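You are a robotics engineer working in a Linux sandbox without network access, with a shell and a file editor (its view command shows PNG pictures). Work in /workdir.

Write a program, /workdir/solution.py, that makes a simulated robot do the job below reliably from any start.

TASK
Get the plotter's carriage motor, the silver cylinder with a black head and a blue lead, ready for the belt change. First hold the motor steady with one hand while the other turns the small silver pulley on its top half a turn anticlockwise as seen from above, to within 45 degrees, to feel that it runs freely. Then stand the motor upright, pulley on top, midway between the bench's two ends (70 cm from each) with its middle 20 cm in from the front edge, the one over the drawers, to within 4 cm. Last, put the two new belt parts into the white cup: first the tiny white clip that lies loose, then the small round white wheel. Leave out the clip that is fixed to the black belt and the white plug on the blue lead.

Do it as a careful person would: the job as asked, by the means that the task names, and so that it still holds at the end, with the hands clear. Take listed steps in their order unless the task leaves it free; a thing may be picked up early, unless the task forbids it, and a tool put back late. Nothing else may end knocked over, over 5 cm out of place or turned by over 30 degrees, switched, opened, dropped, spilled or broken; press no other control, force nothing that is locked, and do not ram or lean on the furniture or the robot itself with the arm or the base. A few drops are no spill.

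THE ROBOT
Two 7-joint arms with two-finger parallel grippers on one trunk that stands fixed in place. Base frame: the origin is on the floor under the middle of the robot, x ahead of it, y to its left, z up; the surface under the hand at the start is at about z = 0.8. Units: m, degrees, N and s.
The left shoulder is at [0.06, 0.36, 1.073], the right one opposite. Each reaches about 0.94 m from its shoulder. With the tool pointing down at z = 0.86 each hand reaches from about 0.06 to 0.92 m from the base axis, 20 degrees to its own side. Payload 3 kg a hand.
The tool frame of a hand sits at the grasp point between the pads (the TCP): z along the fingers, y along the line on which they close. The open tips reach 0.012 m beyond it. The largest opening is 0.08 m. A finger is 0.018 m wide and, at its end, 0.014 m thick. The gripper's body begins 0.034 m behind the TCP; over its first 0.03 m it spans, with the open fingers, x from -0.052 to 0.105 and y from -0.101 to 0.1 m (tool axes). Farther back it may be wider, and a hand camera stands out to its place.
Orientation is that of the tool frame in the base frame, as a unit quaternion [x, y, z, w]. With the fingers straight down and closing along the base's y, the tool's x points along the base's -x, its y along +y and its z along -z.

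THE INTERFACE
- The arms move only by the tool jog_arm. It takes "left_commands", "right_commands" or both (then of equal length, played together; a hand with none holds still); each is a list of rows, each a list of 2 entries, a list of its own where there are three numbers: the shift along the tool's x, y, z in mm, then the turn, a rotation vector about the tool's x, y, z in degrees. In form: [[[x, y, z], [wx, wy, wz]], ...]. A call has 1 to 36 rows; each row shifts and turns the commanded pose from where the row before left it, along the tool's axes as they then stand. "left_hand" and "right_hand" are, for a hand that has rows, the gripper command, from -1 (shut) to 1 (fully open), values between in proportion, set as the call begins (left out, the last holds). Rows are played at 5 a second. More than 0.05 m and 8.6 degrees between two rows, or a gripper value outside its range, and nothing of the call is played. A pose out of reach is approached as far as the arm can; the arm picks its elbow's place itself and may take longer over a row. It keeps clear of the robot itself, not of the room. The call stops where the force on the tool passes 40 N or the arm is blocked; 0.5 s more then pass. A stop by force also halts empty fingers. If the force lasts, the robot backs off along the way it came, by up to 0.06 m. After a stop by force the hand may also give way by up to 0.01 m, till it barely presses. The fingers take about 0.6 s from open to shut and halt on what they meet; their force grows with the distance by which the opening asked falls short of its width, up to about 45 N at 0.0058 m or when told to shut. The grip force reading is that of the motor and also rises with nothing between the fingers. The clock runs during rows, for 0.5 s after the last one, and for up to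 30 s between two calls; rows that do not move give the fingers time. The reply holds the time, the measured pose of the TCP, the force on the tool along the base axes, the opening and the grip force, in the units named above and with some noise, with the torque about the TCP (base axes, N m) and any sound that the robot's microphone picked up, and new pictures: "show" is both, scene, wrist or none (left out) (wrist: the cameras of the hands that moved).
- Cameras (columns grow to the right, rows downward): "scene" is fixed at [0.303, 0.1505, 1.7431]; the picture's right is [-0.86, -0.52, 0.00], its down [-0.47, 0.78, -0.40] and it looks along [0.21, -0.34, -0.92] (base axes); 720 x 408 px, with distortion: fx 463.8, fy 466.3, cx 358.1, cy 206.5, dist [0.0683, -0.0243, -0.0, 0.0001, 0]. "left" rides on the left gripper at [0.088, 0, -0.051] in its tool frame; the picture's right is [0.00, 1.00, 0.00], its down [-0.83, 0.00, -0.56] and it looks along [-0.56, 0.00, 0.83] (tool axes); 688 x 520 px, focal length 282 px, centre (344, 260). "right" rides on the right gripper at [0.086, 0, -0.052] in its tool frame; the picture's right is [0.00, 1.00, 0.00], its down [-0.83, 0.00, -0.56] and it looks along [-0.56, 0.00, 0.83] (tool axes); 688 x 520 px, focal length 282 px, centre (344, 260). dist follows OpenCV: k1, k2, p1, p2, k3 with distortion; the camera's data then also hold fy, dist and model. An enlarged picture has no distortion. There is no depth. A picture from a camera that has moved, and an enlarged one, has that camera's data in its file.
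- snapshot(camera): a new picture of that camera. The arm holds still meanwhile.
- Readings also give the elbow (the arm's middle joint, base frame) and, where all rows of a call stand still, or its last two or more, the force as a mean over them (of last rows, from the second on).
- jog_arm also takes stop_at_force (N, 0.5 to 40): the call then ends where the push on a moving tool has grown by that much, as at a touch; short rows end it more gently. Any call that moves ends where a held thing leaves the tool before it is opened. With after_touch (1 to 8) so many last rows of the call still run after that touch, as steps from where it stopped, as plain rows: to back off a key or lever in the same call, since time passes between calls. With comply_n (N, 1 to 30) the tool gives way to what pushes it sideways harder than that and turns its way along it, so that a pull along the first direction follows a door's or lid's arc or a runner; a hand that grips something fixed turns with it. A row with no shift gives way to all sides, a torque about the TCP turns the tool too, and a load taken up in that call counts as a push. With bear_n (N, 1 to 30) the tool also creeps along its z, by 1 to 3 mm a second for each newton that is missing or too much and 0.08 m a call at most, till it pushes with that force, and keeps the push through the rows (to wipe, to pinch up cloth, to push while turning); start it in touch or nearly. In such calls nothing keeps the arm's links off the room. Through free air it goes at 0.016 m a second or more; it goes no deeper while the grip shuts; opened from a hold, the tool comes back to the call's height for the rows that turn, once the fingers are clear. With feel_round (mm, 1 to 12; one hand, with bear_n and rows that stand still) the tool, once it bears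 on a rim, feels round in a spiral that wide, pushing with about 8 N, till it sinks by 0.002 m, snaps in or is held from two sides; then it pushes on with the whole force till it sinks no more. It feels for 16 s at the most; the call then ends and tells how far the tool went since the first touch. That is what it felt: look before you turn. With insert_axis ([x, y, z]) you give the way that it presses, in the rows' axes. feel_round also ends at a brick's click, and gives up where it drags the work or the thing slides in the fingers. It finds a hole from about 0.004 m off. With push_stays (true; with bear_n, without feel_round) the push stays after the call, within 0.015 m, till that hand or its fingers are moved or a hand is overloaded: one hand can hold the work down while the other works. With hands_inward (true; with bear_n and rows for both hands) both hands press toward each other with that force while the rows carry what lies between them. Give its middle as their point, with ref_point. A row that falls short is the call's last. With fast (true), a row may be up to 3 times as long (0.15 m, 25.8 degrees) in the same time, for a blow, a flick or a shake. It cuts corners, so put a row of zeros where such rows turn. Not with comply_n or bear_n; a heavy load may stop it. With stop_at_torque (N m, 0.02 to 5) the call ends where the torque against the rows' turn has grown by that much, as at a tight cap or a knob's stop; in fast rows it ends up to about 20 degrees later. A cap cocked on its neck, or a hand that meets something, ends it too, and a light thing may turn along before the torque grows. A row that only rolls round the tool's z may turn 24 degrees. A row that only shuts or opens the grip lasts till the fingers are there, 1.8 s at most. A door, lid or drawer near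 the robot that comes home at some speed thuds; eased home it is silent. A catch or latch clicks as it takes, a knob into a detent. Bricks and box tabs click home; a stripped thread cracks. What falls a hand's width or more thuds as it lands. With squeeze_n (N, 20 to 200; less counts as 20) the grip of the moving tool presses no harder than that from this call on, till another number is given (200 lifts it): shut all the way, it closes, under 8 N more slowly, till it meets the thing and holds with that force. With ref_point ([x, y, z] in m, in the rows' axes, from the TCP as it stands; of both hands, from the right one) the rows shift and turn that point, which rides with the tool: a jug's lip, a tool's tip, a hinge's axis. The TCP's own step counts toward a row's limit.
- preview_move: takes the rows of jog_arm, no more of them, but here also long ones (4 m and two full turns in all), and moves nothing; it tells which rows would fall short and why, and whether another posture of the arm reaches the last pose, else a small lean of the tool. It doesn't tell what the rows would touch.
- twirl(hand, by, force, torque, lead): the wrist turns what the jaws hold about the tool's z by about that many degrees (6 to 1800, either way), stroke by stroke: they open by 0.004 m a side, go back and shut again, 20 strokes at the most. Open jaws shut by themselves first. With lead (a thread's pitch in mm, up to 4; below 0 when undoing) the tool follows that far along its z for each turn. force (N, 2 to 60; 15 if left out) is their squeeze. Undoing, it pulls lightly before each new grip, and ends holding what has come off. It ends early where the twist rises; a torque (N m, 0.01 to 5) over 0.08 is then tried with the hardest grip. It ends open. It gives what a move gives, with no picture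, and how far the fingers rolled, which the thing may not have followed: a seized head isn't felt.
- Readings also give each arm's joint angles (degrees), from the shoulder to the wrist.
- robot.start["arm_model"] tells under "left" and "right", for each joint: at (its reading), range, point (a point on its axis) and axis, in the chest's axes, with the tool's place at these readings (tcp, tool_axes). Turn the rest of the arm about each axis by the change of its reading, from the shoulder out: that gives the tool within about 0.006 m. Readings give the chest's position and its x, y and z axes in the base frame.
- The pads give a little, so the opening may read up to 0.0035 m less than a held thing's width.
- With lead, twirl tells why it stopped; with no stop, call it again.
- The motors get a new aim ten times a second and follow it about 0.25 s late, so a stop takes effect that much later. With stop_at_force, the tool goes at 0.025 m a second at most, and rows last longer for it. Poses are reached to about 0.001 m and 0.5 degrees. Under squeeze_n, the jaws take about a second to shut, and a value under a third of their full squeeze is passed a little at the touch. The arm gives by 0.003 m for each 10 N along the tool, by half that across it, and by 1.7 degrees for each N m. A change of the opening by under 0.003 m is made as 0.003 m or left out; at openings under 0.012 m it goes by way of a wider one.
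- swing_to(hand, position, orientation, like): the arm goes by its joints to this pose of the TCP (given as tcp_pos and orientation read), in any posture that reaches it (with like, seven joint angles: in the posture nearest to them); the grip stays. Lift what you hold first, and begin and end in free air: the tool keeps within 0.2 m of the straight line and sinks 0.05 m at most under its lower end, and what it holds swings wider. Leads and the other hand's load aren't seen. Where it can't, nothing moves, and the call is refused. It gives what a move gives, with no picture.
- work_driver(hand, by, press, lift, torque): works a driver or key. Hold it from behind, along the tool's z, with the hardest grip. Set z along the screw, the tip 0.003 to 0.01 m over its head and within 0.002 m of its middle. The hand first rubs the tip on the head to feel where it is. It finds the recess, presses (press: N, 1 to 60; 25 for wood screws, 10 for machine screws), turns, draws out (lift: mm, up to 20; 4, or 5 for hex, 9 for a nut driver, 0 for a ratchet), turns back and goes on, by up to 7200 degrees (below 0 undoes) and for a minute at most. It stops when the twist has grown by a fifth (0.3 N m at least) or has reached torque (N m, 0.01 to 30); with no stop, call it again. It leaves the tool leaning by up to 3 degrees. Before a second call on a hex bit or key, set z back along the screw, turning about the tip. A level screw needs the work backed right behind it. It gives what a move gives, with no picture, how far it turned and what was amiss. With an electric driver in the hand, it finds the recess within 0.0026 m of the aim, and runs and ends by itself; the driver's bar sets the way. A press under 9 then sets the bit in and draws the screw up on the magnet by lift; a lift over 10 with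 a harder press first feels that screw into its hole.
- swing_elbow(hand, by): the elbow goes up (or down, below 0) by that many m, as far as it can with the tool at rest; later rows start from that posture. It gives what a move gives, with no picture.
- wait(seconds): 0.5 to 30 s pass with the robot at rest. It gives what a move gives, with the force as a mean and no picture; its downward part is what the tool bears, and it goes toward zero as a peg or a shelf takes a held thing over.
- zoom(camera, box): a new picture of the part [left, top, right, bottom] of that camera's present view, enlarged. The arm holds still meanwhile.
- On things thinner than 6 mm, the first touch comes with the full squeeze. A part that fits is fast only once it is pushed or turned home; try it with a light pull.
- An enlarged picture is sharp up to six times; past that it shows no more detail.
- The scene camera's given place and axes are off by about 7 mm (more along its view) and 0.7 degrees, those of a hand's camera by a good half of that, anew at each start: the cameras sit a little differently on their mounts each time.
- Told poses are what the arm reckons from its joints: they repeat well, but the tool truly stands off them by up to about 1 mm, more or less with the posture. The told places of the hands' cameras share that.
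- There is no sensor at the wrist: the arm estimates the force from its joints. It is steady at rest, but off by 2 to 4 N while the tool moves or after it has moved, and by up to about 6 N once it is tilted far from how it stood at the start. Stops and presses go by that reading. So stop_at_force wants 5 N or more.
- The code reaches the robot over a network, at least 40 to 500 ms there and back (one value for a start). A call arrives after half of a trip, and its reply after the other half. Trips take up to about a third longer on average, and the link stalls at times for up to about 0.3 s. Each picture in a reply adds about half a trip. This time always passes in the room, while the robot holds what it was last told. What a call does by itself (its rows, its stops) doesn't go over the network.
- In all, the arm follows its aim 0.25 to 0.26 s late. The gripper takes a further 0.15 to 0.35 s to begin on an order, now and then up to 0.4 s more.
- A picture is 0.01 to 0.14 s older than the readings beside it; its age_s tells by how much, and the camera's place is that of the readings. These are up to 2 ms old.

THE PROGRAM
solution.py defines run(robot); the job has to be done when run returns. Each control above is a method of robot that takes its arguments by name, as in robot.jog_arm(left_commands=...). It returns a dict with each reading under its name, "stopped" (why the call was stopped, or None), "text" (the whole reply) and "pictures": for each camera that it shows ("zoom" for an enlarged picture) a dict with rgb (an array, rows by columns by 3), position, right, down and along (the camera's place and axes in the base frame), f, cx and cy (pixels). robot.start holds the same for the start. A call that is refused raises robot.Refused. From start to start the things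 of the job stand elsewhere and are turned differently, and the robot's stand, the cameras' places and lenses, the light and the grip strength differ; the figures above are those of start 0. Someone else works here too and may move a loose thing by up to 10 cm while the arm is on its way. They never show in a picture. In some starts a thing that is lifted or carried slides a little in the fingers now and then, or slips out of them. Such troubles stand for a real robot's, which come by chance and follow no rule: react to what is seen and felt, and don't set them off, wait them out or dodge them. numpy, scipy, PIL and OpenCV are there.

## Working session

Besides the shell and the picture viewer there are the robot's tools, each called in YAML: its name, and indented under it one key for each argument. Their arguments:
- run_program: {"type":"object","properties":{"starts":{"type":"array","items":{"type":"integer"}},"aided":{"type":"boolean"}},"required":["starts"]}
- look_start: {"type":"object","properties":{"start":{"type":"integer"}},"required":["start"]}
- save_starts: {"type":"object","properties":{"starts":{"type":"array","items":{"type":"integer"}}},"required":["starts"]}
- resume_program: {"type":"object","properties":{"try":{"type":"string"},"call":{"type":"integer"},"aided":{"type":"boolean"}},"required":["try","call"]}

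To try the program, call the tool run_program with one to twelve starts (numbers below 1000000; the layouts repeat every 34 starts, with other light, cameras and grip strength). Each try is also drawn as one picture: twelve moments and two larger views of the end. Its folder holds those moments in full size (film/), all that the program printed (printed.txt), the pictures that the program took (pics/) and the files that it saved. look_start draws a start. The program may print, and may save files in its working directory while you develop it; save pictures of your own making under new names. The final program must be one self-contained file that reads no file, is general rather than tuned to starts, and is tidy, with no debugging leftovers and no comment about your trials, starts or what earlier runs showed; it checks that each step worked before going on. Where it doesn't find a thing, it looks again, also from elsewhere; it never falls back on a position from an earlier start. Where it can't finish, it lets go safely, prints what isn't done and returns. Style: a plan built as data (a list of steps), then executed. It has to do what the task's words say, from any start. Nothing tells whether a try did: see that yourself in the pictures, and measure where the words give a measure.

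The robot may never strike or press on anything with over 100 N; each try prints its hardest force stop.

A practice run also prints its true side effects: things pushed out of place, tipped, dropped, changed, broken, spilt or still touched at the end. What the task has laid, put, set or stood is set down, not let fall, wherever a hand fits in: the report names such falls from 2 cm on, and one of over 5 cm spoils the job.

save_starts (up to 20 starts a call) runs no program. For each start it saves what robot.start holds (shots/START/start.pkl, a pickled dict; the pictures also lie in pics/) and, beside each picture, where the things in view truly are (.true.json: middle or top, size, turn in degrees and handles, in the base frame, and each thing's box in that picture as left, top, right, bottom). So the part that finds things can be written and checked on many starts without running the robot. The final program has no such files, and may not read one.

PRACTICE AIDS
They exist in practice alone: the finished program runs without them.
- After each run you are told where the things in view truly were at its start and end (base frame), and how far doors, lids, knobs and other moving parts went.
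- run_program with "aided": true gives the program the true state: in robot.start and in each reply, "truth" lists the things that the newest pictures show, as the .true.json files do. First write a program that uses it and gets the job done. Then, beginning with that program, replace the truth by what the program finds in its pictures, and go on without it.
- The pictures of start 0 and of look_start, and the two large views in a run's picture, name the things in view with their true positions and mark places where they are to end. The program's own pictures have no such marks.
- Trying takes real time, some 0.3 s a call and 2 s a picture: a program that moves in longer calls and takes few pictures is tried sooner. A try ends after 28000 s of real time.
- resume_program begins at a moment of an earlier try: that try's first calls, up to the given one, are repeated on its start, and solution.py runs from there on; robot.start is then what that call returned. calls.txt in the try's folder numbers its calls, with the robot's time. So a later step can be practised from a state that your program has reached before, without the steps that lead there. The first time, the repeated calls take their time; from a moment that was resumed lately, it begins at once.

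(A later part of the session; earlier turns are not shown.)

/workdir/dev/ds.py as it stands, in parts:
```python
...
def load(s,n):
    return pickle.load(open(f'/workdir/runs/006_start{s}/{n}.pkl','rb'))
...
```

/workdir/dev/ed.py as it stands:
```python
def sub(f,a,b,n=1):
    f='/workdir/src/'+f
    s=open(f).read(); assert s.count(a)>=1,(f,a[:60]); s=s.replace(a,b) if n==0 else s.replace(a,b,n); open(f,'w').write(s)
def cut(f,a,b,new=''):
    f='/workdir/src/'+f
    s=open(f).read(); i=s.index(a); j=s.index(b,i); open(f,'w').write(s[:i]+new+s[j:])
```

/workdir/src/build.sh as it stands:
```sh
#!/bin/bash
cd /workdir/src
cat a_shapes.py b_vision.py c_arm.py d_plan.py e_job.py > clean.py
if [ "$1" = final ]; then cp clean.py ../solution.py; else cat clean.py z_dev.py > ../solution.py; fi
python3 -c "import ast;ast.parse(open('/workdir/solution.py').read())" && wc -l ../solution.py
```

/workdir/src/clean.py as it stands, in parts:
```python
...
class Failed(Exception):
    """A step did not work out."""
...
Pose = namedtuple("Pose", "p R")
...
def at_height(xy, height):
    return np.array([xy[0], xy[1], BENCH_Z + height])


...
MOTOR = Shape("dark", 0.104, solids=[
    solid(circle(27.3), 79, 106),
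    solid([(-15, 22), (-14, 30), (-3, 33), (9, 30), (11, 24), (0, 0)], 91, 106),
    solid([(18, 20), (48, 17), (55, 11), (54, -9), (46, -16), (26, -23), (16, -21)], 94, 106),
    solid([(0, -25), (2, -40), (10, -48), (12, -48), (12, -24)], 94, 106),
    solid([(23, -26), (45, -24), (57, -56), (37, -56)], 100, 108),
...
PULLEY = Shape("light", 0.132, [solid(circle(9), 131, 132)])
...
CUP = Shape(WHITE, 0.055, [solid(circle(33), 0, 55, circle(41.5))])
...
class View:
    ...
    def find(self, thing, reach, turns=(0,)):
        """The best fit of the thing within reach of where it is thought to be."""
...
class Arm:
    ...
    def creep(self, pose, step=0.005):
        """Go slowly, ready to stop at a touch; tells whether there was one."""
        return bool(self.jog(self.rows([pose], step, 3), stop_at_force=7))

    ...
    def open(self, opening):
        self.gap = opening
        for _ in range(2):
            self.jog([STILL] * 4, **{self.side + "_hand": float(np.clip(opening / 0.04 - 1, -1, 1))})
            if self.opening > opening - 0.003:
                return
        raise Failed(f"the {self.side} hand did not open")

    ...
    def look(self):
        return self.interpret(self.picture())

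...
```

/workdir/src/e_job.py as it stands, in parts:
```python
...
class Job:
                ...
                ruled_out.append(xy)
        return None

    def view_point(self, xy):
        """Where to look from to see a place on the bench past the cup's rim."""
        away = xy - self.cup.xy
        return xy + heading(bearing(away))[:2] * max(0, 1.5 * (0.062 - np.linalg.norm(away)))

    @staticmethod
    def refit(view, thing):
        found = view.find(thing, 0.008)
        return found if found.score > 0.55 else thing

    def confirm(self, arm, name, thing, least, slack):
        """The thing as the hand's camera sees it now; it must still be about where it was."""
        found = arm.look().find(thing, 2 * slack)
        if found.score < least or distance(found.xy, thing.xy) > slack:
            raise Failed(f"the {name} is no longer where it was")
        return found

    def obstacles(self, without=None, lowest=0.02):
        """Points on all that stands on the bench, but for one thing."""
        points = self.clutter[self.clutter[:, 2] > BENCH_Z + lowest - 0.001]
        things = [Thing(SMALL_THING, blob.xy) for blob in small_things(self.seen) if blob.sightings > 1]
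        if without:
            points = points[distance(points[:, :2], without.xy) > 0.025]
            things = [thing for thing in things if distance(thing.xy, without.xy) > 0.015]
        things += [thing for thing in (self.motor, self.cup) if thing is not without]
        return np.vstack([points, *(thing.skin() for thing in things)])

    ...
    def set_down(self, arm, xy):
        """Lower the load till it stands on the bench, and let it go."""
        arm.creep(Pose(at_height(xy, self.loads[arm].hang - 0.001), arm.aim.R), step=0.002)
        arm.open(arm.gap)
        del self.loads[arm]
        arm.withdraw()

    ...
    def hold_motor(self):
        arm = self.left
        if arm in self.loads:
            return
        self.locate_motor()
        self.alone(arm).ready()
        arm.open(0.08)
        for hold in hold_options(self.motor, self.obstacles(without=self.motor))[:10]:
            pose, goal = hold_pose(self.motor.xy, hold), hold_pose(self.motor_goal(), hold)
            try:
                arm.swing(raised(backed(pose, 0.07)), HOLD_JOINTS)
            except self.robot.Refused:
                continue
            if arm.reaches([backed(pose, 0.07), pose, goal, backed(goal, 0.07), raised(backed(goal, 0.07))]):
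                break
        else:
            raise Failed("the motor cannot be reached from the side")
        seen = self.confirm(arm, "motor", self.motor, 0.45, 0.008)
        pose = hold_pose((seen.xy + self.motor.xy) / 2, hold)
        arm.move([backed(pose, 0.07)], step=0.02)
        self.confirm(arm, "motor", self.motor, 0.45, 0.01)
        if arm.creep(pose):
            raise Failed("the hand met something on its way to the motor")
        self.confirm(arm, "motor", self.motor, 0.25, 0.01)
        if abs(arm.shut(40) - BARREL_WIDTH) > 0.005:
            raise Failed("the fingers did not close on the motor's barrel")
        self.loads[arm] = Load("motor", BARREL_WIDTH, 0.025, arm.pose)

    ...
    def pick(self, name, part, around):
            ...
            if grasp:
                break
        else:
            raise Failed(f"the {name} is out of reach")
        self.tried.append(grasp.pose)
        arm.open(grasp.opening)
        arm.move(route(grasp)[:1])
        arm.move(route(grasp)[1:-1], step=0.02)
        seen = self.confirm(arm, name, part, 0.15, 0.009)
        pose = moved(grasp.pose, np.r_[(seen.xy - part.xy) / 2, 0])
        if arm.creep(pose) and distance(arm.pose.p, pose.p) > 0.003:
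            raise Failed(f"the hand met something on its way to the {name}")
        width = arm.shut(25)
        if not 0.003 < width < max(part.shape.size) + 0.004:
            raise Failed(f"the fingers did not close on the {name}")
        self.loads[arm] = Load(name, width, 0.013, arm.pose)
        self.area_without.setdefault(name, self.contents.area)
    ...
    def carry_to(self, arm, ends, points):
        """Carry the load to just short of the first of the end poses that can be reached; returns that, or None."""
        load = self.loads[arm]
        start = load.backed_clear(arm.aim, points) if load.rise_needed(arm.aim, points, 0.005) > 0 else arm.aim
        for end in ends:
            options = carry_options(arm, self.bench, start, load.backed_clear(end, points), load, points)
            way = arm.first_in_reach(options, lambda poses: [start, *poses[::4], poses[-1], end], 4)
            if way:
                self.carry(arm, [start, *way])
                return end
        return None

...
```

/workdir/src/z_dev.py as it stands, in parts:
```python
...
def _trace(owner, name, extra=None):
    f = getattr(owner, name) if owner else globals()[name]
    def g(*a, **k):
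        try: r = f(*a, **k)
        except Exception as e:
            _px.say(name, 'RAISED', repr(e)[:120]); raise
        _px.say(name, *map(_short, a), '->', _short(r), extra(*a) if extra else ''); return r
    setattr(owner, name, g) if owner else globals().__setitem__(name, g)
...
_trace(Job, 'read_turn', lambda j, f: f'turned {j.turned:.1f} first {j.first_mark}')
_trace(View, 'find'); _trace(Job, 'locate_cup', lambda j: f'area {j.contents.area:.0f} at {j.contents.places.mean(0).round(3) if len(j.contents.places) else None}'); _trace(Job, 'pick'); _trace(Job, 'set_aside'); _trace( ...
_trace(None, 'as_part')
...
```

```bash
cd /workdir/dev && cat > e3.py <<'EOF'
from ed import *
cut('e_job.py','    def confirm(self','    def obstacles','''    @staticmethod
    def confirm(arm, name, thing, least):
        """The thing as the hand's camera sees it now; it must still show about where it was."""
        view = arm.look()
        found = view.find(thing, 0.02)
        sight = at_height(thing.xy, thing.shape.level) - view.eye
        across = np.linalg.norm(np.cross(np.r_[found.xy - thing.xy, 0], sight)) / np.linalg.norm(sight)
        if found.score < least or across > 0.011:
            raise Failed(f"the {name} is no longer where it was")
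        return found

''')
sub('e_job.py','self.confirm(arm, "motor", self.motor, 0.45, 0.008)','self.confirm(arm, "motor", self.motor, 0.45)')
sub('e_job.py','self.confirm(arm, "motor", self.motor, 0.45, 0.01)','self.confirm(arm, "motor", self.motor, 0.45)')
sub('e_job.py','self.confirm(arm, "motor", self.motor, 0.25, 0.01)','self.confirm(arm, "motor", self.motor, 0.25)')
sub('e_job.py','self.confirm(arm, name, part, 0.15, 0.009)','self.confirm(arm, name, part, 0.15)')
sub('e_job.py','''        arm.creep(Pose(at_height(xy, self.loads[arm].hang - 0.001), arm.aim.R), step=0.002)
        arm.open(arm.gap)
''','''        load = self.loads[arm]
        arm.creep(Pose(at_height(xy, load.hang - 0.001), arm.aim.R), step=0.002)
        arm.open(min(arm.gap, load.width + 0.018))
''')
sub('z_dev.py',"_trace(View, 'find')","_trace(View, 'find', lambda v, t, *a: {id(MOTOR): 'MOTOR', id(CUP): 'CUP', id(PULLEY): 'PULLEY'}.get(id(t.shape), 'PART')); _trace(None, 'pulley_mark')")
EOF
PYTHONPATH=. python3 e3.py; cd ../src; ./build.sh; awk 'length>120' clean.py
cat > ../dev/sm.py <<'EOF'
# one line per run: margins
import re,glob,sys,os,pickle,numpy as np
for f in sorted(sum((glob.glob(f'/workdir/runs/{p}*/log.txt') for p in sys.argv[1:]),[]),key=lambda f:(f.split('/')[3][:3],int(f.split('start')[1].split('/')[0]))):
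    t=open(f).read(); o=[f.split('/')[3][1:]]
    loc=lambda n:[float(x) for x in re.findall(rf'locate _ {n} .*-> \(T\([^)]*s([-\d.]+)\)',t)]
    o.append('mot%.2f cup%.2f'%(min(loc('motor'),default=-1),min(loc('cup'),default=-1)))
    o.append('held%.2f'%min([float(x) for x in re.findall(r'0.0150 <11> -> T\([^)]*s([-\d.]+)\)',t)],default=-1))
    o.append('pul%.2f'%min([float(x) for x in re.findall(r's([-\d.]+)\) PULLEY',t)],default=-1))
    o.append('mk'+''.join('-' if x=='None' else '+' for x in re.findall(r'pulley_mark .*-> (\S+)',t)))
    o.append('off'+','.join(x[:4] for x in re.findall(r'camera_offset .*,([-\d.]+)\) *$',t,re.M)))
    o.append('area'+','.join(re.findall(r'area (\d+)',t)))
    o.append('part'+','.join(re.findall(r'locate_part .*-> \(T\([^)]*s([-\d.]+)\)',t)))
    o.append('nofind%d surv%d stop%d'%(len(re.findall(r'locate_part .*-> None',t)),t.count('] survey'),t.count('STOP')))
    print(*o)
EOF
python3 ../dev/sm.py 012 013
```

```text
1487 ../solution.py
12_start10 mot0.82 cup0.93 held0.64 pul-1.00 mk off0.59,0.72 area0,0,0,0,195,169,222,1030 part0.98,0.96,0.98,0.94,0.98 nofind0 surv1 stop1
12_start11 mot0.81 cup0.89 held0.57 pul-1.00 mk off0.69,0.70 area0,0,0,144,148,151,856 part0.98,0.97,0.95,0.96 nofind0 surv1 stop0
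12_start13 mot0.79 cup0.86 held0.50 pul-1.00 mk off0.65,0.77 area0,0,185,172,180,694 part0.97,0.96,0.97 nofind0 surv1 stop0
12_start15 mot0.82 cup0.91 held0.59 pul-1.00 mk off0.75,0.77 area0,0,0,270,318,808 part0.98,0.98,0.98 nofind0 surv1 stop1
12_start17 mot0.81 cup0.86 held0.55 pul-1.00 mk off0.84,0.70 area0,0,352,353,367,346,1096 part0.97,0.97,0.96,0.95 nofind0 surv1 stop1
12_start19 mot0.81 cup0.82 held0.58 pul-1.00 mk off0.71,0.65 area0,0,0,0,343,342,327,1124 part0.97,0.94,0.96,0.98,0.95 nofind0 surv1 stop0
12_start21 mot0.83 cup0.89 held0.58 pul-1.00 mk off0.75,0.79 area0,0,0,0,358,350,369,1183 part0.97,0.97,0.96,0.96,0.95 nofind0 surv1 stop0
12_start22 mot0.82 cup0.90 held0.62 pul-1.00 mk off0.71,0.77 area0,0,0,0,388,390,435,985 part0.98,0.99,0.98,0.91,0.95 nofind0 surv1 stop0
12_start25 mot0.83 cup0.91 held0.63 pul-1.00 mk off0.79,0.76 area0,0,0,0,170,168,167,805 part0.98,0.96,0.97,0.96,0.97 nofind0 surv1 stop0
12_start26 mot0.82 cup0.91 held0.57 pul-1.00 mk off0.70,0.72 area0,0,0,362,358,388,1169 part0.98,0.96,0.97,0.98 nofind0 surv1 stop1
12_start27 mot0.80 cup0.90 held0.59 pul-1.00 mk off0.80,0.72 area0,0,0,0,156,162,149,668 part0.95,0.95,0.96,0.85,0.98 nofind0 surv1 stop1
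12_start28 mot0.84 cup0.88 held0.55 pul-1.00 mk off0.76,0.73 area0,0,0,237,250,232,1013 part0.98,0.98,0.95,0.95 nofind0 surv1 stop0
13_start30 mot0.81 cup0.83 held0.57 pul-1.00 mk off0.75,0.68 area0,0,0,212,219,222,849 part0.98,0.98,0.98,0.98 nofind0 surv1 stop1
13_start31 mot0.82 cup0.88 held0.57 pul-1.00 mk off0.78,0.70 area0,0,0,173,157,920 part0.97,0.95,0.98 nofind0 surv1 stop1
13_start32 mot0.81 cup0.84 held0.59 pul-1.00 mk off0.76,0.71 area0,0,0,187,185,196,828 part0.98,0.98,0.95,0.95 nofind0 surv1 stop0
13_start33 mot0.82 cup0.88 held0.52 pul-1.00 mk off0.79,0.80 area0,0,0,320,255,198,796 part0.99,0.98,0.98,0.95 nofind0 surv1 stop2
13_start35 mot0.79 cup0.89 held0.52 pul-1.00 mk off0.83,0.67 area0,0,0,0,241,202,162,954 part0.97,0.96,0.97,0.97,0.99 nofind0 surv1 stop1
13_start37 mot0.77 cup0.80 held0.47 pul-1.00 mk off0.83,0.76 area0,0,0,210,207,204,312,1189 part0.93,0.91,0.91,0.98,0.95 nofind0 surv1 stop2
13_start38 mot0.81 cup0.92 held0.48 pul-1.00 mk off0.75,0.80 area0,0,0,136,138,827 part0.98,0.97,0.98 nofind0 surv1 stop2
13_start52 mot0.81 cup0.93 held0.62 pul-1.00 mk off0.74,0.68 area0,0,0,196,193,802 part0.97,0.97,0.98 nofind0 surv1 stop0
13_start57 mot0.78 cup0.92 held0.52 pul-1.00 mk off0.77,0.74 area0,0,0,165,170,759 part0.98,0.96,0.89 nofind0 surv1 stop0
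13_start62 mot0.82 cup0.89 held0.57 pul-1.00 mk off0.78,0.57 area0,0,0,164,170,197,876 part0.98,0.97,0.95,0.95 nofind0 surv1 stop1
```

run_program:
  starts: [1000,1001,1002,1003,1004,1005,1006,1007,1008,1009,1010,1011]
  aided: true

```text
start 1000: the program ran to its end; ended at 343 s after 193 calls; force stops 0; side effects: none; picture: runs/014_start1000/film.png
truly, at the start (base frame, m): carriage motor middle [0.652, 0.002, 0.859], turned -97.0 degrees; motor pulley middle [0.639, 0.014, 0.92], turned to -0.0 degrees (shut 0.0, open 360.0); spare belt clip middle [0.574, -0.084, 0.81], turned -172.0 degrees; rinsing cup middle [0.738, -0.18, 0.828], turned 123.0 degrees; spare idler pulley middle [0.536, 0.269, 0.807], turned 132.0 degrees; tension spring middle [0.688, -0.016, 0.912], turned -97.0 degrees; left mount screw middle [0.636, 0.037, 0.908], turned -97.0 degrees; right mount screw middle [0.643, -0.005, 0.908], turned -97.0 degrees; rear mount screw middle [0.671, 0.024, 0.908], turned -97.0 degrees; motor lead plug middle [0.515, 0.157, 0.806], turned 82.0 degrees; motor lead middle [0.63, 0.12, 0.803]; star screwdriver middle [0.484, -0.4, 0.813], turned -90.0 degrees; dusting brush middle [0.845, -0.171, 0.804], turned -82.0 degrees; sponge middle [0.685, 0.3, 0.816]; felt oiler middle [0.628, -0.455, 0.807], turned -87.0 degrees
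truly, at the end (base frame, m): carriage motor middle [0.544, 0.015, 0.859], turned -97.0 degrees; motor pulley middle [0.531, 0.027, 0.92], turned to 179.8 degrees (shut 0.0, open 360.0); service bench top [0.67, 0.02, 0.8], turned -90.0 degrees; spare belt clip middle [0.737, -0.165, 0.814], turned 168.0 degrees; rinsing cup middle [0.737, -0.178, 0.828], turned 124.0 degrees; spare idler pulley middle [0.73, -0.189, 0.814], turned -114.0 degrees; cover screw middle [0.52, -0.603, 0.807], turned -135.0 degrees; steel parts dish middle [0.53, -0.6, 0.813], turned -90.0 degrees; cover screw middle [0.539, -0.578, 0.807], turned -130.0 degrees; cover screw middle [0.54, -0.619, 0.807], turned 100.0 degrees; foam swab middle [0.548, -0.483, 0.806], turned -90.0 degrees; star screwdriver middle [0.484, -0.4, 0.813], turned -90.0 degrees
truly, parts that move: motor pulley turns from 0 (shut) to 360 (open) degrees: -0 at the start, -0.4 to 179.8 on the way, 179.8 at the end; volts dial turns from 0 (shut) to 240 (open) degrees: 0 at the start, 0 to 0 on the way, 0 at the end; tester power switch turns from -12 (shut) to 12 (open) degrees: -12 at the start, -12 to -12 on the way, -12 at the end; middle bench drawer slides from 0 (shut) to 330 (open) mm: 0 at the start, 0 to 0 on the way, 0 at the end; right bench drawer slides from 0 (shut) to 330 (open) mm: 0 at the start, 0 to 0 on the way, 0 at the end
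put the wheel into the cup: the fingers did not close on the wheel
The job is done.
clock 343 calls 194 real 643

start 1001: the program ran to its end; ended at 316 s after 169 calls; force stops 0; side effects: none; picture: runs/014_start1001/film.png
truly, at the start (base frame, m): carriage motor middle [0.597, -0.066, 0.859], turned -90.0 degrees; motor pulley middle [0.583, -0.056, 0.92], turned to -0.0 degrees (shut 0.0, open 360.0); service bench top [0.62, -0.03, 0.8], turned -90.0 degrees; spare belt clip middle [0.662, -0.14, 0.81], turned 164.0 degrees; rinsing cup middle [0.435, -0.209, 0.828], turned -96.0 degrees; spare idler pulley middle [0.497, 0.215, 0.807], turned 123.0 degrees; left mount screw middle [0.577, -0.034, 0.908], turned -90.0 degrees; rear mount screw middle [0.614, -0.042, 0.908], turned -90.0 degrees; right mount screw middle [0.59, -0.074, 0.908], turned -90.0 degrees; tension spring middle [0.636, -0.08, 0.912], turned -90.0 degrees; sponge middle [0.635, 0.25, 0.816]; motor lead middle [0.561, 0.048, 0.803]; star screwdriver middle [0.434, -0.45, 0.813], turned -90.0 degrees; motor lead plug middle [0.442, 0.069, 0.806], turned 90.0 degrees; felt oiler middle [0.578, -0.505, 0.807], turned -87.0 degrees; volts dial middle [0.794, 0.255, 0.861], turned to 0.0 degrees (shut 0.0, open 240.0)
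truly, at the end (base frame, m): carriage motor middle [0.504, -0.034, 0.859], turned -90.0 degrees; motor pulley middle [0.489, -0.024, 0.92], turned to 172.7 degrees (shut 0.0, open 360.0); service bench top [0.62, -0.03, 0.8], turned -90.0 degrees; spare belt clip middle [0.436, -0.194, 0.814], turned 168.0 degrees; rinsing cup middle [0.435, -0.209, 0.828], turned -96.0 degrees; spare idler pulley middle [0.425, -0.208, 0.814], turned 51.0 degrees; star screwdriver middle [0.434, -0.45, 0.813], turned -90.0 degrees; foam swab middle [0.497, -0.533, 0.806], turned -90.0 degrees; cover screw middle [0.47, -0.653, 0.807], turned -135.0 degrees; cover screw middle [0.489, -0.628, 0.807], turned -130.0 degrees; steel parts dish middle [0.48, -0.65, 0.813], turned -90.0 degrees; cover screw middle [0.49, -0.669, 0.807], turned 100.0 degrees; felt oiler middle [0.578, -0.505, 0.807], turned -87.0 degrees
truly, parts that move: motor pulley turns from 0 (shut) to 360 (open) degrees: -0 at the start, -1.2 to 172.8 on the way, 172.7 at the end; volts dial turns from 0 (shut) to 240 (open) degrees: 0 at the start, 0 to 0 on the way, 0 at the end; tester power switch turns from -12 (shut) to 12 (open) degrees: -12 at the start, -12 to -12 on the way, -12 at the end; middle bench drawer slides from 0 (shut) to 330 (open) mm: 0 at the start, 0 to 0 on the way, 0 at the end; left bench drawer slides from 0 (shut) to 330 (open) mm: 0 at the start, 0 to 0 on the way, 0 at the end
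The job is done.
clock 316 calls 170 real 630

start 1002: the program ran to its end; ended at 345 s after 206 calls; force stops 0; side effects: none; picture: runs/014_start1002/film.png
truly, at the start (base frame, m): carriage motor middle [0.599, -0.037, 0.859], turned -156.0 degrees; motor pulley middle [0.602, -0.02, 0.92], turned to -0.0 degrees (shut 0.0, open 360.0); service bench top [0.62, 0.02, 0.8], turned -90.0 degrees; spare belt clip middle [0.484, -0.292, 0.81], turned -2.0 degrees; rinsing cup middle [0.418, -0.208, 0.828], turned -148.0 degrees; spare idler pulley middle [0.517, 0.288, 0.807], turned -119.0 degrees; left mount screw middle [0.62, -0.005, 0.908], turned -156.0 degrees; right mount screw middle [0.589, -0.034, 0.908], turned -156.0 degrees; tension spring middle [0.603, -0.078, 0.912], turned -156.0 degrees; rear mount screw middle [0.628, -0.042, 0.908], turned -156.0 degrees; motor lead plug middle [0.658, 0.16, 0.806], turned 24.0 degrees; sponge middle [0.635, 0.3, 0.816]; volts dial middle [0.794, 0.305, 0.861], turned to 0.0 degrees (shut 0.0, open 240.0); motor lead middle [0.688, 0.043, 0.803]; star screwdriver middle [0.434, -0.4, 0.813], turned -90.0 degrees; tester power switch middle [0.789, 0.361, 0.855], turned to -12.0 degrees (shut -12.0, open 12.0)
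truly, at the end (base frame, m): carriage motor middle [0.495, 0.008, 0.859], turned -155.0 degrees; motor pulley middle [0.498, 0.025, 0.92], turned to 173.3 degrees (shut 0.0, open 360.0); service bench top [0.62, 0.02, 0.8], turned -90.0 degrees; spare belt clip middle [0.416, -0.199, 0.814], turned -13.0 degrees; rinsing cup middle [0.417, -0.208, 0.828], turned -147.0 degrees; spare idler pulley middle [0.419, -0.226, 0.811], turned 178.0 degrees; cover screw middle [0.47, -0.603, 0.807], turned -135.0 degrees; steel parts dish middle [0.48, -0.6, 0.813], turned -90.0 degrees; cover screw middle [0.489, -0.578, 0.807], turned -130.0 degrees; cover screw middle [0.49, -0.619, 0.807], turned 100.0 degrees; foam swab middle [0.497, -0.483, 0.806], turned -90.0 degrees; star screwdriver middle [0.434, -0.4, 0.813], turned -90.0 degrees; felt oiler middle [0.578, -0.455, 0.807], turned -87.0 degrees
truly, parts that move: motor pulley turns from 0 (shut) to 360 (open) degrees: -0 at the start, -7.1 to 173.3 on the way, 173.3 at the end; volts dial turns from 0 (shut) to 240 (open) degrees: 0 at the start, 0 to 0 on the way, 0 at the end; tester power switch turns from -12 (shut) to 12 (open) degrees: -12 at the start, -12 to -12 on the way, -12 at the end; middle bench drawer slides from 0 (shut) to 330 (open) mm: 0 at the start, 0 to 0 on the way, 0 at the end; right bench drawer slides from 0 (shut) to 330 (open) mm: 0 at the start, 0 to 0 on the way, 0 at the end
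put the wheel into the cup: stopped in row 17 (left hand): the held thing left the tool; the commanded pose is now the measured one
The job is done.
clock 345 calls 207 real 708

start 1003: the program ran to its end; ended at 336 s after 189 calls; force stops 0; side effects: none; picture: runs/014_start1003/film.png
truly, at the start (base frame, m): carriage motor middle [0.632, -0.031, 0.859], turned -120.0 degrees; motor pulley middle [0.624, -0.015, 0.92], turned to -0.0 degrees (shut 0.0, open 360.0); service bench top [0.67, -0.03, 0.8], turned -90.0 degrees; spare belt clip middle [0.492, -0.27, 0.81], turned 38.0 degrees; rinsing cup middle [0.67, -0.352, 0.828], turned -18.0 degrees; spare idler pulley middle [0.544, 0.269, 0.807], turned -168.0 degrees; left mount screw middle [0.63, 0.007, 0.908], turned -120.0 degrees; rear mount screw middle [0.658, -0.019, 0.908], turned -120.0 degrees; star screwdriver middle [0.484, -0.45, 0.813], turned -90.0 degrees; right mount screw middle [0.621, -0.034, 0.908], turned -120.0 degrees; tension spring middle [0.658, -0.063, 0.912], turned -120.0 degrees; sponge middle [0.685, 0.25, 0.816]; volts dial middle [0.844, 0.255, 0.861], turned to 0.0 degrees (shut 0.0, open 240.0); motor lead middle [0.658, 0.085, 0.803]; foam swab middle [0.547, -0.533, 0.806], turned -90.0 degrees; felt oiler middle [0.628, -0.505, 0.807], turned -87.0 degrees
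truly, at the end (base frame, m): carriage motor middle [0.544, -0.04, 0.859], turned -120.0 degrees; motor pulley middle [0.537, -0.024, 0.92], turned to 179.8 degrees (shut 0.0, open 360.0); service bench top [0.67, -0.03, 0.8], turned -90.0 degrees; spare belt clip middle [0.663, -0.336, 0.814], turned 38.0 degrees; rinsing cup middle [0.671, -0.351, 0.828], turned -18.0 degrees; spare idler pulley middle [0.677, -0.361, 0.811], turned 83.0 degrees; star screwdriver middle [0.484, -0.45, 0.813], turned -90.0 degrees; cover screw middle [0.52, -0.653, 0.807], turned -135.0 degrees; foam swab middle [0.547, -0.533, 0.806], turned -90.0 degrees; steel parts dish middle [0.53, -0.65, 0.813], turned -90.0 degrees; cover screw middle [0.539, -0.628, 0.807], turned -130.0 degrees; cover screw middle [0.54, -0.669, 0.807], turned 100.0 degrees; felt oiler middle [0.628, -0.505, 0.807], turned -87.0 degrees
truly, parts that move: motor pulley turns from 0 (shut) to 360 (open) degrees: -0 at the start, -0.5 to 179.8 on the way, 179.8 at the end; volts dial turns from 0 (shut) to 240 (open) degrees: 0 at the start, 0 to 0 on the way, 0 at the end; tester power switch turns from -12 (shut) to 12 (open) degrees: -12 at the start, -12 to -12 on the way, -12 at the end; middle bench drawer slides from 0 (shut) to 330 (open) mm: 0 at the start, 0 to 0 on the way, 0 at the end
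put the clip into the cup: stopped in row 7 (right hand): the held thing left the tool; the commanded pose is now the measured one
The job is done.
clock 336 calls 190 real 631

start 1004: the program ran to its end; ended at 297 s after 181 calls; force stops 0; side effects: none; picture: runs/014_start1004/film.png
truly, at the start (base frame, m): carriage motor middle [0.598, -0.016, 0.859], turned -90.0 degrees; motor pulley middle [0.583, -0.006, 0.92], turned to -0.0 degrees (shut 0.0, open 360.0); service bench top [0.62, 0.02, 0.8], turned -90.0 degrees; spare belt clip middle [0.706, -0.037, 0.81], turned -69.0 degrees; rinsing cup middle [0.452, -0.257, 0.828], turned 26.0 degrees; spare idler pulley middle [0.503, 0.294, 0.807], turned -29.0 degrees; tension spring middle [0.636, -0.029, 0.912], turned -90.0 degrees; right mount screw middle [0.59, -0.024, 0.908], turned -90.0 degrees; rear mount screw middle [0.614, 0.008, 0.908], turned -90.0 degrees; left mount screw middle [0.577, 0.016, 0.908], turned -90.0 degrees; sponge middle [0.635, 0.3, 0.816]; volts dial middle [0.794, 0.305, 0.861], turned to 0.0 degrees (shut 0.0, open 240.0); tester power switch middle [0.789, 0.361, 0.855], turned to -12.0 degrees (shut -12.0, open 12.0); motor lead middle [0.561, 0.098, 0.803]; motor tester middle [0.815, 0.3, 0.829], turned -90.0 degrees; dusting brush middle [0.795, -0.171, 0.804], turned -82.0 degrees
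truly, at the end (base frame, m): carriage motor middle [0.5, 0.015, 0.859], turned -90.0 degrees; motor pulley middle [0.486, 0.025, 0.92], turned to 179.7 degrees (shut 0.0, open 360.0); service bench top [0.62, 0.02, 0.8], turned -90.0 degrees; spare belt clip middle [0.44, -0.256, 0.812], turned -90.0 degrees; rinsing cup middle [0.452, -0.257, 0.828], turned 26.0 degrees; spare idler pulley middle [0.449, -0.257, 0.827], turned -75.0 degrees; cover screw middle [0.47, -0.603, 0.807], turned -135.0 degrees; steel parts dish middle [0.48, -0.6, 0.813], turned -90.0 degrees; cover screw middle [0.489, -0.578, 0.807], turned -130.0 degrees; cover screw middle [0.49, -0.619, 0.807], turned 100.0 degrees; foam swab middle [0.498, -0.483, 0.806], turned -90.0 degrees; star screwdriver middle [0.434, -0.4, 0.813], turned -90.0 degrees; felt oiler middle [0.578, -0.455, 0.807], turned -87.0 degrees
truly, parts that move: motor pulley turns from 0 (shut) to 360 (open) degrees: -0 at the start, -0 to 179.7 on the way, 179.7 at the end; volts dial turns from 0 (shut) to 240 (open) degrees: 0 at the start, 0 to 0 on the way, 0 at the end; tester power switch turns from -12 (shut) to 12 (open) degrees: -12 at the start, -12 to -12 on the way, -12 at the end; middle bench drawer slides from 0 (shut) to 330 (open) mm: 0 at the start, 0 to 0 on the way, 0 at the end; right bench drawer slides from 0 (shut) to 330 (open) mm: 0 at the start, 0 to 0 on the way, 0 at the end
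The job is done.
clock 297 calls 182 real 615

start 1005: the program ran to its end; ended at 314 s after 173 calls; force stops 0; side effects: none; picture: runs/014_start1005/film.png
truly, at the start (base frame, m): carriage motor middle [0.598, -0.066, 0.859], turned -90.0 degrees; motor pulley middle [0.583, -0.056, 0.92], turned to -0.0 degrees (shut 0.0, open 360.0); service bench top [0.62, -0.03, 0.8], turned -90.0 degrees; spare belt clip middle [0.446, -0.14, 0.81], turned 65.0 degrees; rinsing cup middle [0.489, -0.356, 0.828], turned 22.0 degrees; spare idler pulley middle [0.519, 0.154, 0.807], turned 44.0 degrees; sponge middle [0.635, 0.25, 0.816]; left mount screw middle [0.577, -0.034, 0.908], turned -90.0 degrees; rear mount screw middle [0.614, -0.042, 0.908], turned -90.0 degrees; volts dial middle [0.794, 0.255, 0.861], turned to 0.0 degrees (shut 0.0, open 240.0); motor lead middle [0.561, 0.048, 0.803]; right mount screw middle [0.59, -0.074, 0.908], turned -90.0 degrees; tester power switch middle [0.789, 0.311, 0.855], turned to -12.0 degrees (shut -12.0, open 12.0); motor lead plug middle [0.442, 0.069, 0.806], turned 90.0 degrees; tension spring middle [0.636, -0.079, 0.912], turned -90.0 degrees; motor tester middle [0.815, 0.25, 0.829], turned -90.0 degrees
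truly, at the end (base frame, m): carriage motor middle [0.501, -0.035, 0.859], turned -90.0 degrees; motor pulley middle [0.486, -0.025, 0.92], turned to 176.9 degrees (shut 0.0, open 360.0); service bench top [0.62, -0.03, 0.8], turned -90.0 degrees; spare belt clip middle [0.484, -0.367, 0.814], turned 38.0 degrees; rinsing cup middle [0.493, -0.358, 0.828], turned 20.0 degrees; spare idler pulley middle [0.505, -0.354, 0.811], turned 19.0 degrees; star screwdriver middle [0.434, -0.45, 0.813], turned -90.0 degrees; foam swab middle [0.498, -0.533, 0.806], turned -90.0 degrees; cover screw middle [0.47, -0.653, 0.807], turned -135.0 degrees; cover screw middle [0.489, -0.628, 0.807], turned -130.0 degrees; steel parts dish middle [0.48, -0.65, 0.813], turned -90.0 degrees; cover screw middle [0.49, -0.669, 0.807], turned 100.0 degrees; felt oiler middle [0.578, -0.505, 0.807], turned -87.0 degrees
truly, parts that move: motor pulley turns from 0 (shut) to 360 (open) degrees: -0 at the start, -0.3 to 176.9 on the way, 176.9 at the end; volts dial turns from 0 (shut) to 240 (open) degrees: 0 at the start, 0 to 0 on the way, 0 at the end; tester power switch turns from -12 (shut) to 12 (open) degrees: -12 at the start, -12 to -12 on the way, -12 at the end; middle bench drawer slides from 0 (shut) to 330 (open) mm: 0 at the start, 0 to 0 on the way, 0 at the end
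The job is done.
clock 314 calls 174 real 605

start 1006: the program ran to its end; ended at 303 s after 173 calls; force stops 0; side effects: none; picture: runs/014_start1006/film.png
truly, at the start (base frame, m): carriage motor middle [0.698, -0.035, 0.859], turned -72.0 degrees; motor pulley middle [0.681, -0.03, 0.92], turned to -0.0 degrees (shut 0.0, open 360.0); service bench top [0.72, -0.03, 0.8], turned -90.0 degrees; spare belt clip middle [0.695, -0.386, 0.81], turned -128.0 degrees; rinsing cup middle [0.631, -0.288, 0.828], turned -148.0 degrees; spare idler pulley middle [0.61, 0.243, 0.807], turned -156.0 degrees; left mount screw middle [0.669, -0.011, 0.908], turned -72.0 degrees; rear mount screw middle [0.706, -0.007, 0.908], turned -72.0 degrees; sponge middle [0.735, 0.25, 0.816]; tension spring middle [0.739, -0.036, 0.912], turned -72.0 degrees; motor lead middle [0.628, 0.061, 0.803]; motor lead plug middle [0.508, 0.044, 0.806], turned 108.0 degrees; volts dial middle [0.894, 0.255, 0.861], turned to 0.0 degrees (shut 0.0, open 240.0); star screwdriver middle [0.534, -0.45, 0.813], turned -90.0 degrees; tester power switch middle [0.889, 0.311, 0.855], turned to -12.0 degrees (shut -12.0, open 12.0); motor tester middle [0.915, 0.25, 0.829], turned -90.0 degrees
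truly, at the end (base frame, m): carriage motor middle [0.602, -0.042, 0.859], turned -72.0 degrees; motor pulley middle [0.585, -0.037, 0.92], turned to 172.4 degrees (shut 0.0, open 360.0); service bench top [0.72, -0.03, 0.8], turned -90.0 degrees; spare belt clip middle [0.617, -0.283, 0.814], turned -111.0 degrees; rinsing cup middle [0.632, -0.287, 0.828], turned -147.0 degrees; spare idler pulley middle [0.643, -0.288, 0.811], turned 160.0 degrees; star screwdriver middle [0.534, -0.45, 0.813], turned -90.0 degrees; cover screw middle [0.57, -0.653, 0.807], turned -135.0 degrees; foam swab middle [0.597, -0.533, 0.806], turned -90.0 degrees; steel parts dish middle [0.58, -0.65, 0.813], turned -90.0 degrees; cover screw middle [0.589, -0.628, 0.807], turned -130.0 degrees; cover screw middle [0.59, -0.669, 0.807], turned 100.0 degrees
truly, parts that move: motor pulley turns from 0 (shut) to 360 (open) degrees: -0 at the start, -0.9 to 172.4 on the way, 172.4 at the end; volts dial turns from 0 (shut) to 240 (open) degrees: 0 at the start, 0 to 0 on the way, 0 at the end; tester power switch turns from -12 (shut) to 12 (open) degrees: -12 at the start, -12 to -12 on the way, -12 at the end; middle bench drawer slides from 0 (shut) to 330 (open) mm: 0 at the start, 0 to 0 on the way, 0 at the end; right bench drawer slides from 0 (shut) to 330 (open) mm: 0 at the start, 0 to 0 on the way, 0 at the end; left bench drawer slides from 0 (shut) to 330 (open) mm: 0 at the start, 0 to 0 on the way, 0 at the end
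The job is done.
clock 303 calls 174 real 628

start 1007: the program ran to its end; ended at 464 s after 265 calls; force stops 0; side effects: none; picture: runs/014_start1007/film.png
truly, at the start (base frame, m): carriage motor middle [0.703, -0.063, 0.859], turned -95.0 degrees; motor pulley middle [0.69, -0.051, 0.92], turned to -0.0 degrees (shut 0.0, open 360.0); service bench top [0.72, -0.08, 0.8], turned -90.0 degrees; spare belt clip middle [0.674, -0.464, 0.81], turned 15.0 degrees; rinsing cup middle [0.601, -0.371, 0.828], turned -86.0 degrees; spare idler pulley middle [0.589, 0.024, 0.807], turned -175.0 degrees; left mount screw middle [0.686, -0.029, 0.908], turned -95.0 degrees; rear mount screw middle [0.722, -0.04, 0.908], turned -95.0 degrees; star screwdriver middle [0.534, -0.5, 0.813], turned -90.0 degrees; motor lead plug middle [0.561, 0.086, 0.806], turned 84.0 degrees; right mount screw middle [0.695, -0.07, 0.908], turned -95.0 degrees; motor lead middle [0.678, 0.054, 0.803]; sponge middle [0.735, 0.2, 0.816]; tension spring middle [0.74, -0.08, 0.912], turned -95.0 degrees; foam swab middle [0.598, -0.583, 0.806], turned -90.0 degrees; felt oiler middle [0.678, -0.555, 0.807], turned -87.0 degrees
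truly, at the end (base frame, m): carriage motor middle [0.596, -0.091, 0.859], turned -97.0 degrees; motor pulley middle [0.583, -0.079, 0.92], turned to 177.4 degrees (shut 0.0, open 360.0); service bench top [0.72, -0.08, 0.8], turned -90.0 degrees; spare belt clip middle [0.603, -0.383, 0.814], turned 10.0 degrees; rinsing cup middle [0.601, -0.371, 0.828], turned -86.0 degrees; spare idler pulley middle [0.599, -0.352, 0.811], turned -173.0 degrees; star screwdriver middle [0.534, -0.5, 0.813], turned -90.0 degrees; foam swab middle [0.598, -0.583, 0.806], turned -90.0 degrees; cover screw middle [0.57, -0.703, 0.807], turned -135.0 degrees; steel parts dish middle [0.58, -0.7, 0.813], turned -90.0 degrees
truly, parts that move: motor pulley turns from 0 (shut) to 360 (open) degrees: -0 at the start, -0.9 to 177.9 on the way, 177.4 at the end; volts dial turns from 0 (shut) to 240 (open) degrees: 0 at the start, 0 to 0 on the way, 0 at the end; tester power switch turns from -12 (shut) to 12 (open) degrees: -12 at the start, -12 to -12 on the way, -12 at the end; middle bench drawer slides from 0 (shut) to 330 (open) mm: 0 at the start, 0 to 0 on the way, 0 at the end; left bench drawer slides from 0 (shut) to 330 (open) mm: 0 at the start, 0 to 0 on the way, 0 at the end
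look the bench over again: the right hand fell short of its aim
put the wheel into the cup: stopped in row 26 (right hand): the held thing left the tool; the commanded pose is now the measured one
put the wheel into the cup: the wheel is no longer where it was
The job is done.
clock 464 calls 266 real 800

start 1008: the program ran to its end; ended at 314 s after 181 calls; force stops 0; side effects: none; picture: runs/014_start1008/film.png
truly, at the start (base frame, m): carriage motor middle [0.645, 0.022, 0.859], turned -90.0 degrees; motor pulley middle [0.631, 0.032, 0.92], turned to -0.0 degrees (shut 0.0, open 360.0); service bench top [0.67, 0.02, 0.8], turned -90.0 degrees; spare belt clip middle [0.781, -0.246, 0.81], turned -137.0 degrees; rinsing cup middle [0.542, -0.241, 0.828], turned 89.0 degrees; spare idler pulley middle [0.537, 0.198, 0.807], turned -147.0 degrees; sponge middle [0.685, 0.3, 0.816]; left mount screw middle [0.625, 0.055, 0.908], turned -90.0 degrees; rear mount screw middle [0.662, 0.046, 0.908], turned -90.0 degrees; motor lead middle [0.61, 0.136, 0.803]; right mount screw middle [0.638, 0.014, 0.908], turned -90.0 degrees; volts dial middle [0.844, 0.305, 0.861], turned to 0.0 degrees (shut 0.0, open 240.0); tension spring middle [0.684, 0.009, 0.912], turned -90.0 degrees; motor lead plug middle [0.491, 0.159, 0.806], turned 89.0 degrees; tester power switch middle [0.839, 0.361, 0.855], turned to -12.0 degrees (shut -12.0, open 12.0); star screwdriver middle [0.484, -0.4, 0.813], turned -90.0 degrees
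truly, at the end (base frame, m): carriage motor middle [0.548, 0.007, 0.859], turned -91.0 degrees; motor pulley middle [0.534, 0.017, 0.92], turned to 175.0 degrees (shut 0.0, open 360.0); service bench top [0.67, 0.02, 0.8], turned -90.0 degrees; spare belt clip middle [0.549, -0.247, 0.814], turned -154.0 degrees; rinsing cup middle [0.544, -0.241, 0.828], turned 90.0 degrees; spare idler pulley middle [0.528, -0.241, 0.811], turned 168.0 degrees; cover screw middle [0.52, -0.603, 0.807], turned -135.0 degrees; steel parts dish middle [0.53, -0.6, 0.813], turned -90.0 degrees; cover screw middle [0.539, -0.578, 0.807], turned -130.0 degrees; cover screw middle [0.54, -0.619, 0.807], turned 100.0 degrees; foam swab middle [0.548, -0.483, 0.806], turned -90.0 degrees; star screwdriver middle [0.484, -0.4, 0.813], turned -90.0 degrees
truly, parts that move: motor pulley turns from 0 (shut) to 360 (open) degrees: -0 at the start, -0.8 to 175.2 on the way, 175 at the end; volts dial turns from 0 (shut) to 240 (open) degrees: 0 at the start, 0 to 0 on the way, 0 at the end; tester power switch turns from -12 (shut) to 12 (open) degrees: -12 at the start, -12 to -12 on the way, -12 at the end; middle bench drawer slides from 0 (shut) to 330 (open) mm: 0 at the start, 0 to 0 on the way, 0 at the end; right bench drawer slides from 0 (shut) to 330 (open) mm: 0 at the start, 0 to 0 on the way, 0 at the end
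The job is done.
clock 313 calls 182 real 612

start 1009: the program ran to its end; ended at 359 s after 219 calls; force stops 0; side effects: none; picture: runs/014_start1009/film.png
truly, at the start (base frame, m): carriage motor middle [0.647, -0.016, 0.859], turned -90.0 degrees; motor pulley middle [0.633, -0.006, 0.92], turned to -0.0 degrees (shut 0.0, open 360.0); service bench top [0.67, 0.02, 0.8], turned -90.0 degrees; spare belt clip middle [0.763, -0.106, 0.81], turned -28.0 degrees; rinsing cup middle [0.564, -0.265, 0.828], turned 139.0 degrees; spare idler pulley middle [0.551, 0.118, 0.807], turned -2.0 degrees; left mount screw middle [0.627, 0.016, 0.908], turned -90.0 degrees; star screwdriver middle [0.484, -0.4, 0.813], turned -90.0 degrees; rear mount screw middle [0.664, 0.008, 0.908], turned -90.0 degrees; right mount screw middle [0.64, -0.024, 0.908], turned -90.0 degrees; tension spring middle [0.686, -0.03, 0.912], turned -90.0 degrees; sponge middle [0.685, 0.3, 0.816]; motor lead middle [0.61, 0.097, 0.803]; motor lead plug middle [0.492, 0.119, 0.806], turned 90.0 degrees; foam swab middle [0.547, -0.483, 0.806], turned -90.0 degrees; felt oiler middle [0.628, -0.455, 0.807], turned -87.0 degrees
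truly, at the end (base frame, m): carriage motor middle [0.532, 0.025, 0.859], turned 93.0 degrees; motor pulley middle [0.547, 0.016, 0.92], turned to 174.5 degrees (shut 0.0, open 360.0); service bench top [0.67, 0.02, 0.8], turned -90.0 degrees; spare belt clip middle [0.58, -0.177, 0.814], turned -25.0 degrees; rinsing cup middle [0.578, -0.198, 0.828], turned 148.0 degrees; spare idler pulley middle [0.576, -0.191, 0.823], turned -9.0 degrees; cover screw middle [0.52, -0.603, 0.807], turned -135.0 degrees; steel parts dish middle [0.53, -0.6, 0.813], turned -90.0 degrees; cover screw middle [0.54, -0.619, 0.807], turned 100.0 degrees; foam swab middle [0.547, -0.483, 0.806], turned -90.0 degrees; star screwdriver middle [0.484, -0.4, 0.813], turned -90.0 degrees
truly, parts that move: motor pulley turns from 0 (shut) to 360 (open) degrees: -0 at the start, -1.2 to 174.6 on the way, 174.5 at the end; volts dial turns from 0 (shut) to 240 (open) degrees: 0 at the start, 0 to 0 on the way, 0 at the end; tester power switch turns from -12 (shut) to 12 (open) degrees: -12 at the start, -12 to -12 on the way, -12 at the end; middle bench drawer slides from 0 (shut) to 330 (open) mm: 0 at the start, 0 to 0 on the way, 0 at the end; right bench drawer slides from 0 (shut) to 330 (open) mm: 0 at the start, 0 to 0 on the way, 0 at the end
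put the wheel into the cup: stopped in row 5 (right hand): the held thing left the tool; the commanded pose is now the measured one
The job is done.
clock 359 calls 220 real 757

start 1010: the program ran to its end; ended at 322 s after 187 calls; force stops 0; side effects: none; picture: runs/014_start1010/film.png
truly, at the start (base frame, m): carriage motor middle [0.647, -0.066, 0.859], turned -90.0 degrees; motor pulley middle [0.633, -0.056, 0.92], turned to -0.0 degrees (shut 0.0, open 360.0); service bench top [0.67, -0.03, 0.8], turned -90.0 degrees; spare belt clip middle [0.548, -0.111, 0.81], turned -136.0 degrees; rinsing cup middle [0.729, -0.213, 0.828], turned 92.0 degrees; spare idler pulley middle [0.556, 0.065, 0.807], turned -65.0 degrees; left mount screw middle [0.627, -0.034, 0.908], turned -90.0 degrees; rear mount screw middle [0.664, -0.042, 0.908], turned -90.0 degrees; right mount screw middle [0.64, -0.074, 0.908], turned -90.0 degrees; star screwdriver middle [0.484, -0.45, 0.813], turned -90.0 degrees; tension spring middle [0.686, -0.08, 0.912], turned -90.0 degrees; sponge middle [0.685, 0.25, 0.816]; motor lead middle [0.612, 0.054, 0.803]; motor lead plug middle [0.492, 0.069, 0.806], turned 90.0 degrees; volts dial middle [0.844, 0.255, 0.861], turned to 0.0 degrees (shut 0.0, open 240.0); felt oiler middle [0.628, -0.505, 0.807], turned -87.0 degrees
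truly, at the end (base frame, m): carriage motor middle [0.551, -0.035, 0.859], turned -90.0 degrees; motor pulley middle [0.536, -0.025, 0.92], turned to 171.5 degrees (shut 0.0, open 360.0); service bench top [0.67, -0.03, 0.8], turned -90.0 degrees; spare belt clip middle [0.727, -0.212, 0.814], turned -150.0 degrees; rinsing cup middle [0.729, -0.213, 0.828], turned 92.0 degrees; spare idler pulley middle [0.739, -0.195, 0.814], turned -54.0 degrees; star screwdriver middle [0.484, -0.45, 0.813], turned -90.0 degrees; cover screw middle [0.52, -0.653, 0.807], turned -135.0 degrees; foam swab middle [0.547, -0.533, 0.806], turned -90.0 degrees; steel parts dish middle [0.53, -0.65, 0.813], turned -90.0 degrees; cover screw middle [0.539, -0.628, 0.807], turned -130.0 degrees; cover screw middle [0.54, -0.669, 0.807], turned 100.0 degrees; felt oiler middle [0.628, -0.505, 0.807], turned -87.0 degrees
truly, parts that move: motor pulley turns from 0 (shut) to 360 (open) degrees: -0 at the start, -1 to 171.5 on the way, 171.5 at the end; volts dial turns from 0 (shut) to 240 (open) degrees: 0 at the start, 0 to 0 on the way, 0 at the end; tester power switch turns from -12 (shut) to 12 (open) degrees: -12 at the start, -12 to -12 on the way, -12 at the end; middle bench drawer slides from 0 (shut) to 330 (open) mm: 0 at the start, 0 to 0 on the way, 0 at the end
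put the wheel into the cup: stopped in row 21 (right hand): the held thing left the tool; the commanded pose is now the measured one
The job is done.
clock 322 calls 188 real 633

start 1011: the program ran to its end; ended at 292 s after 176 calls; force stops 0; side effects: none; picture: runs/014_start1011/film.png
truly, at the start (base frame, m): carriage motor middle [0.689, -0.018, 0.859], turned -111.0 degrees; motor pulley middle [0.679, -0.004, 0.92], turned to -0.0 degrees (shut 0.0, open 360.0); service bench top [0.72, -0.03, 0.8], turned -90.0 degrees; spare belt clip middle [0.708, -0.348, 0.81], turned -163.0 degrees; rinsing cup middle [0.672, -0.254, 0.828], turned -109.0 degrees; spare idler pulley middle [0.612, 0.219, 0.807], turned 164.0 degrees; left mount screw middle [0.681, 0.019, 0.908], turned -111.0 degrees; motor lead plug middle [0.593, 0.164, 0.806], turned 69.0 degrees; sponge middle [0.735, 0.25, 0.816]; rear mount screw middle [0.713, -0.002, 0.908], turned -111.0 degrees; right mount screw middle [0.679, -0.023, 0.908], turned -111.0 degrees; motor lead middle [0.696, 0.101, 0.803]; star screwdriver middle [0.534, -0.45, 0.813], turned -90.0 degrees; tension spring middle [0.72, -0.045, 0.912], turned -111.0 degrees; volts dial middle [0.894, 0.255, 0.861], turned to 0.0 degrees (shut 0.0, open 240.0); tester power switch middle [0.889, 0.311, 0.855], turned to -12.0 degrees (shut -12.0, open 12.0)
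truly, at the end (base frame, m): carriage motor middle [0.6, -0.045, 0.859], turned -111.0 degrees; motor pulley middle [0.59, -0.031, 0.92], turned to 179.6 degrees (shut 0.0, open 360.0); service bench top [0.72, -0.03, 0.8], turned -90.0 degrees; spare belt clip middle [0.691, -0.163, 0.814], turned -144.0 degrees; rinsing cup middle [0.692, -0.168, 0.828], turned -102.0 degrees; spare idler pulley middle [0.714, -0.167, 0.814], turned 88.0 degrees; star screwdriver middle [0.534, -0.45, 0.813], turned -90.0 degrees; foam swab middle [0.597, -0.533, 0.806], turned -90.0 degrees; steel parts dish middle [0.58, -0.65, 0.813], turned -90.0 degrees
truly, parts that move: motor pulley turns from 0 (shut) to 360 (open) degrees: -0 at the start, -0.2 to 179.6 on the way, 179.6 at the end; volts dial turns from 0 (shut) to 240 (open) degrees: 0 at the start, 0 to 0 on the way, 0 at the end; tester power switch turns from -12 (shut) to 12 (open) degrees: -12 at the start, -12 to -12 on the way, -12 at the end; middle bench drawer slides from 0 (shut) to 330 (open) mm: 0 at the start, 0 to 0 on the way, 0 at the end; right bench drawer slides from 0 (shut) to 330 (open) mm: 0 at the start, 0 to 0 on the way, 0 at the end; left bench drawer slides from 0 (shut) to 330 (open) mm: 0 at the start, 0 to 0 on the way, 0 at the end
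The job is done.
clock 292 calls 177 real 588
```

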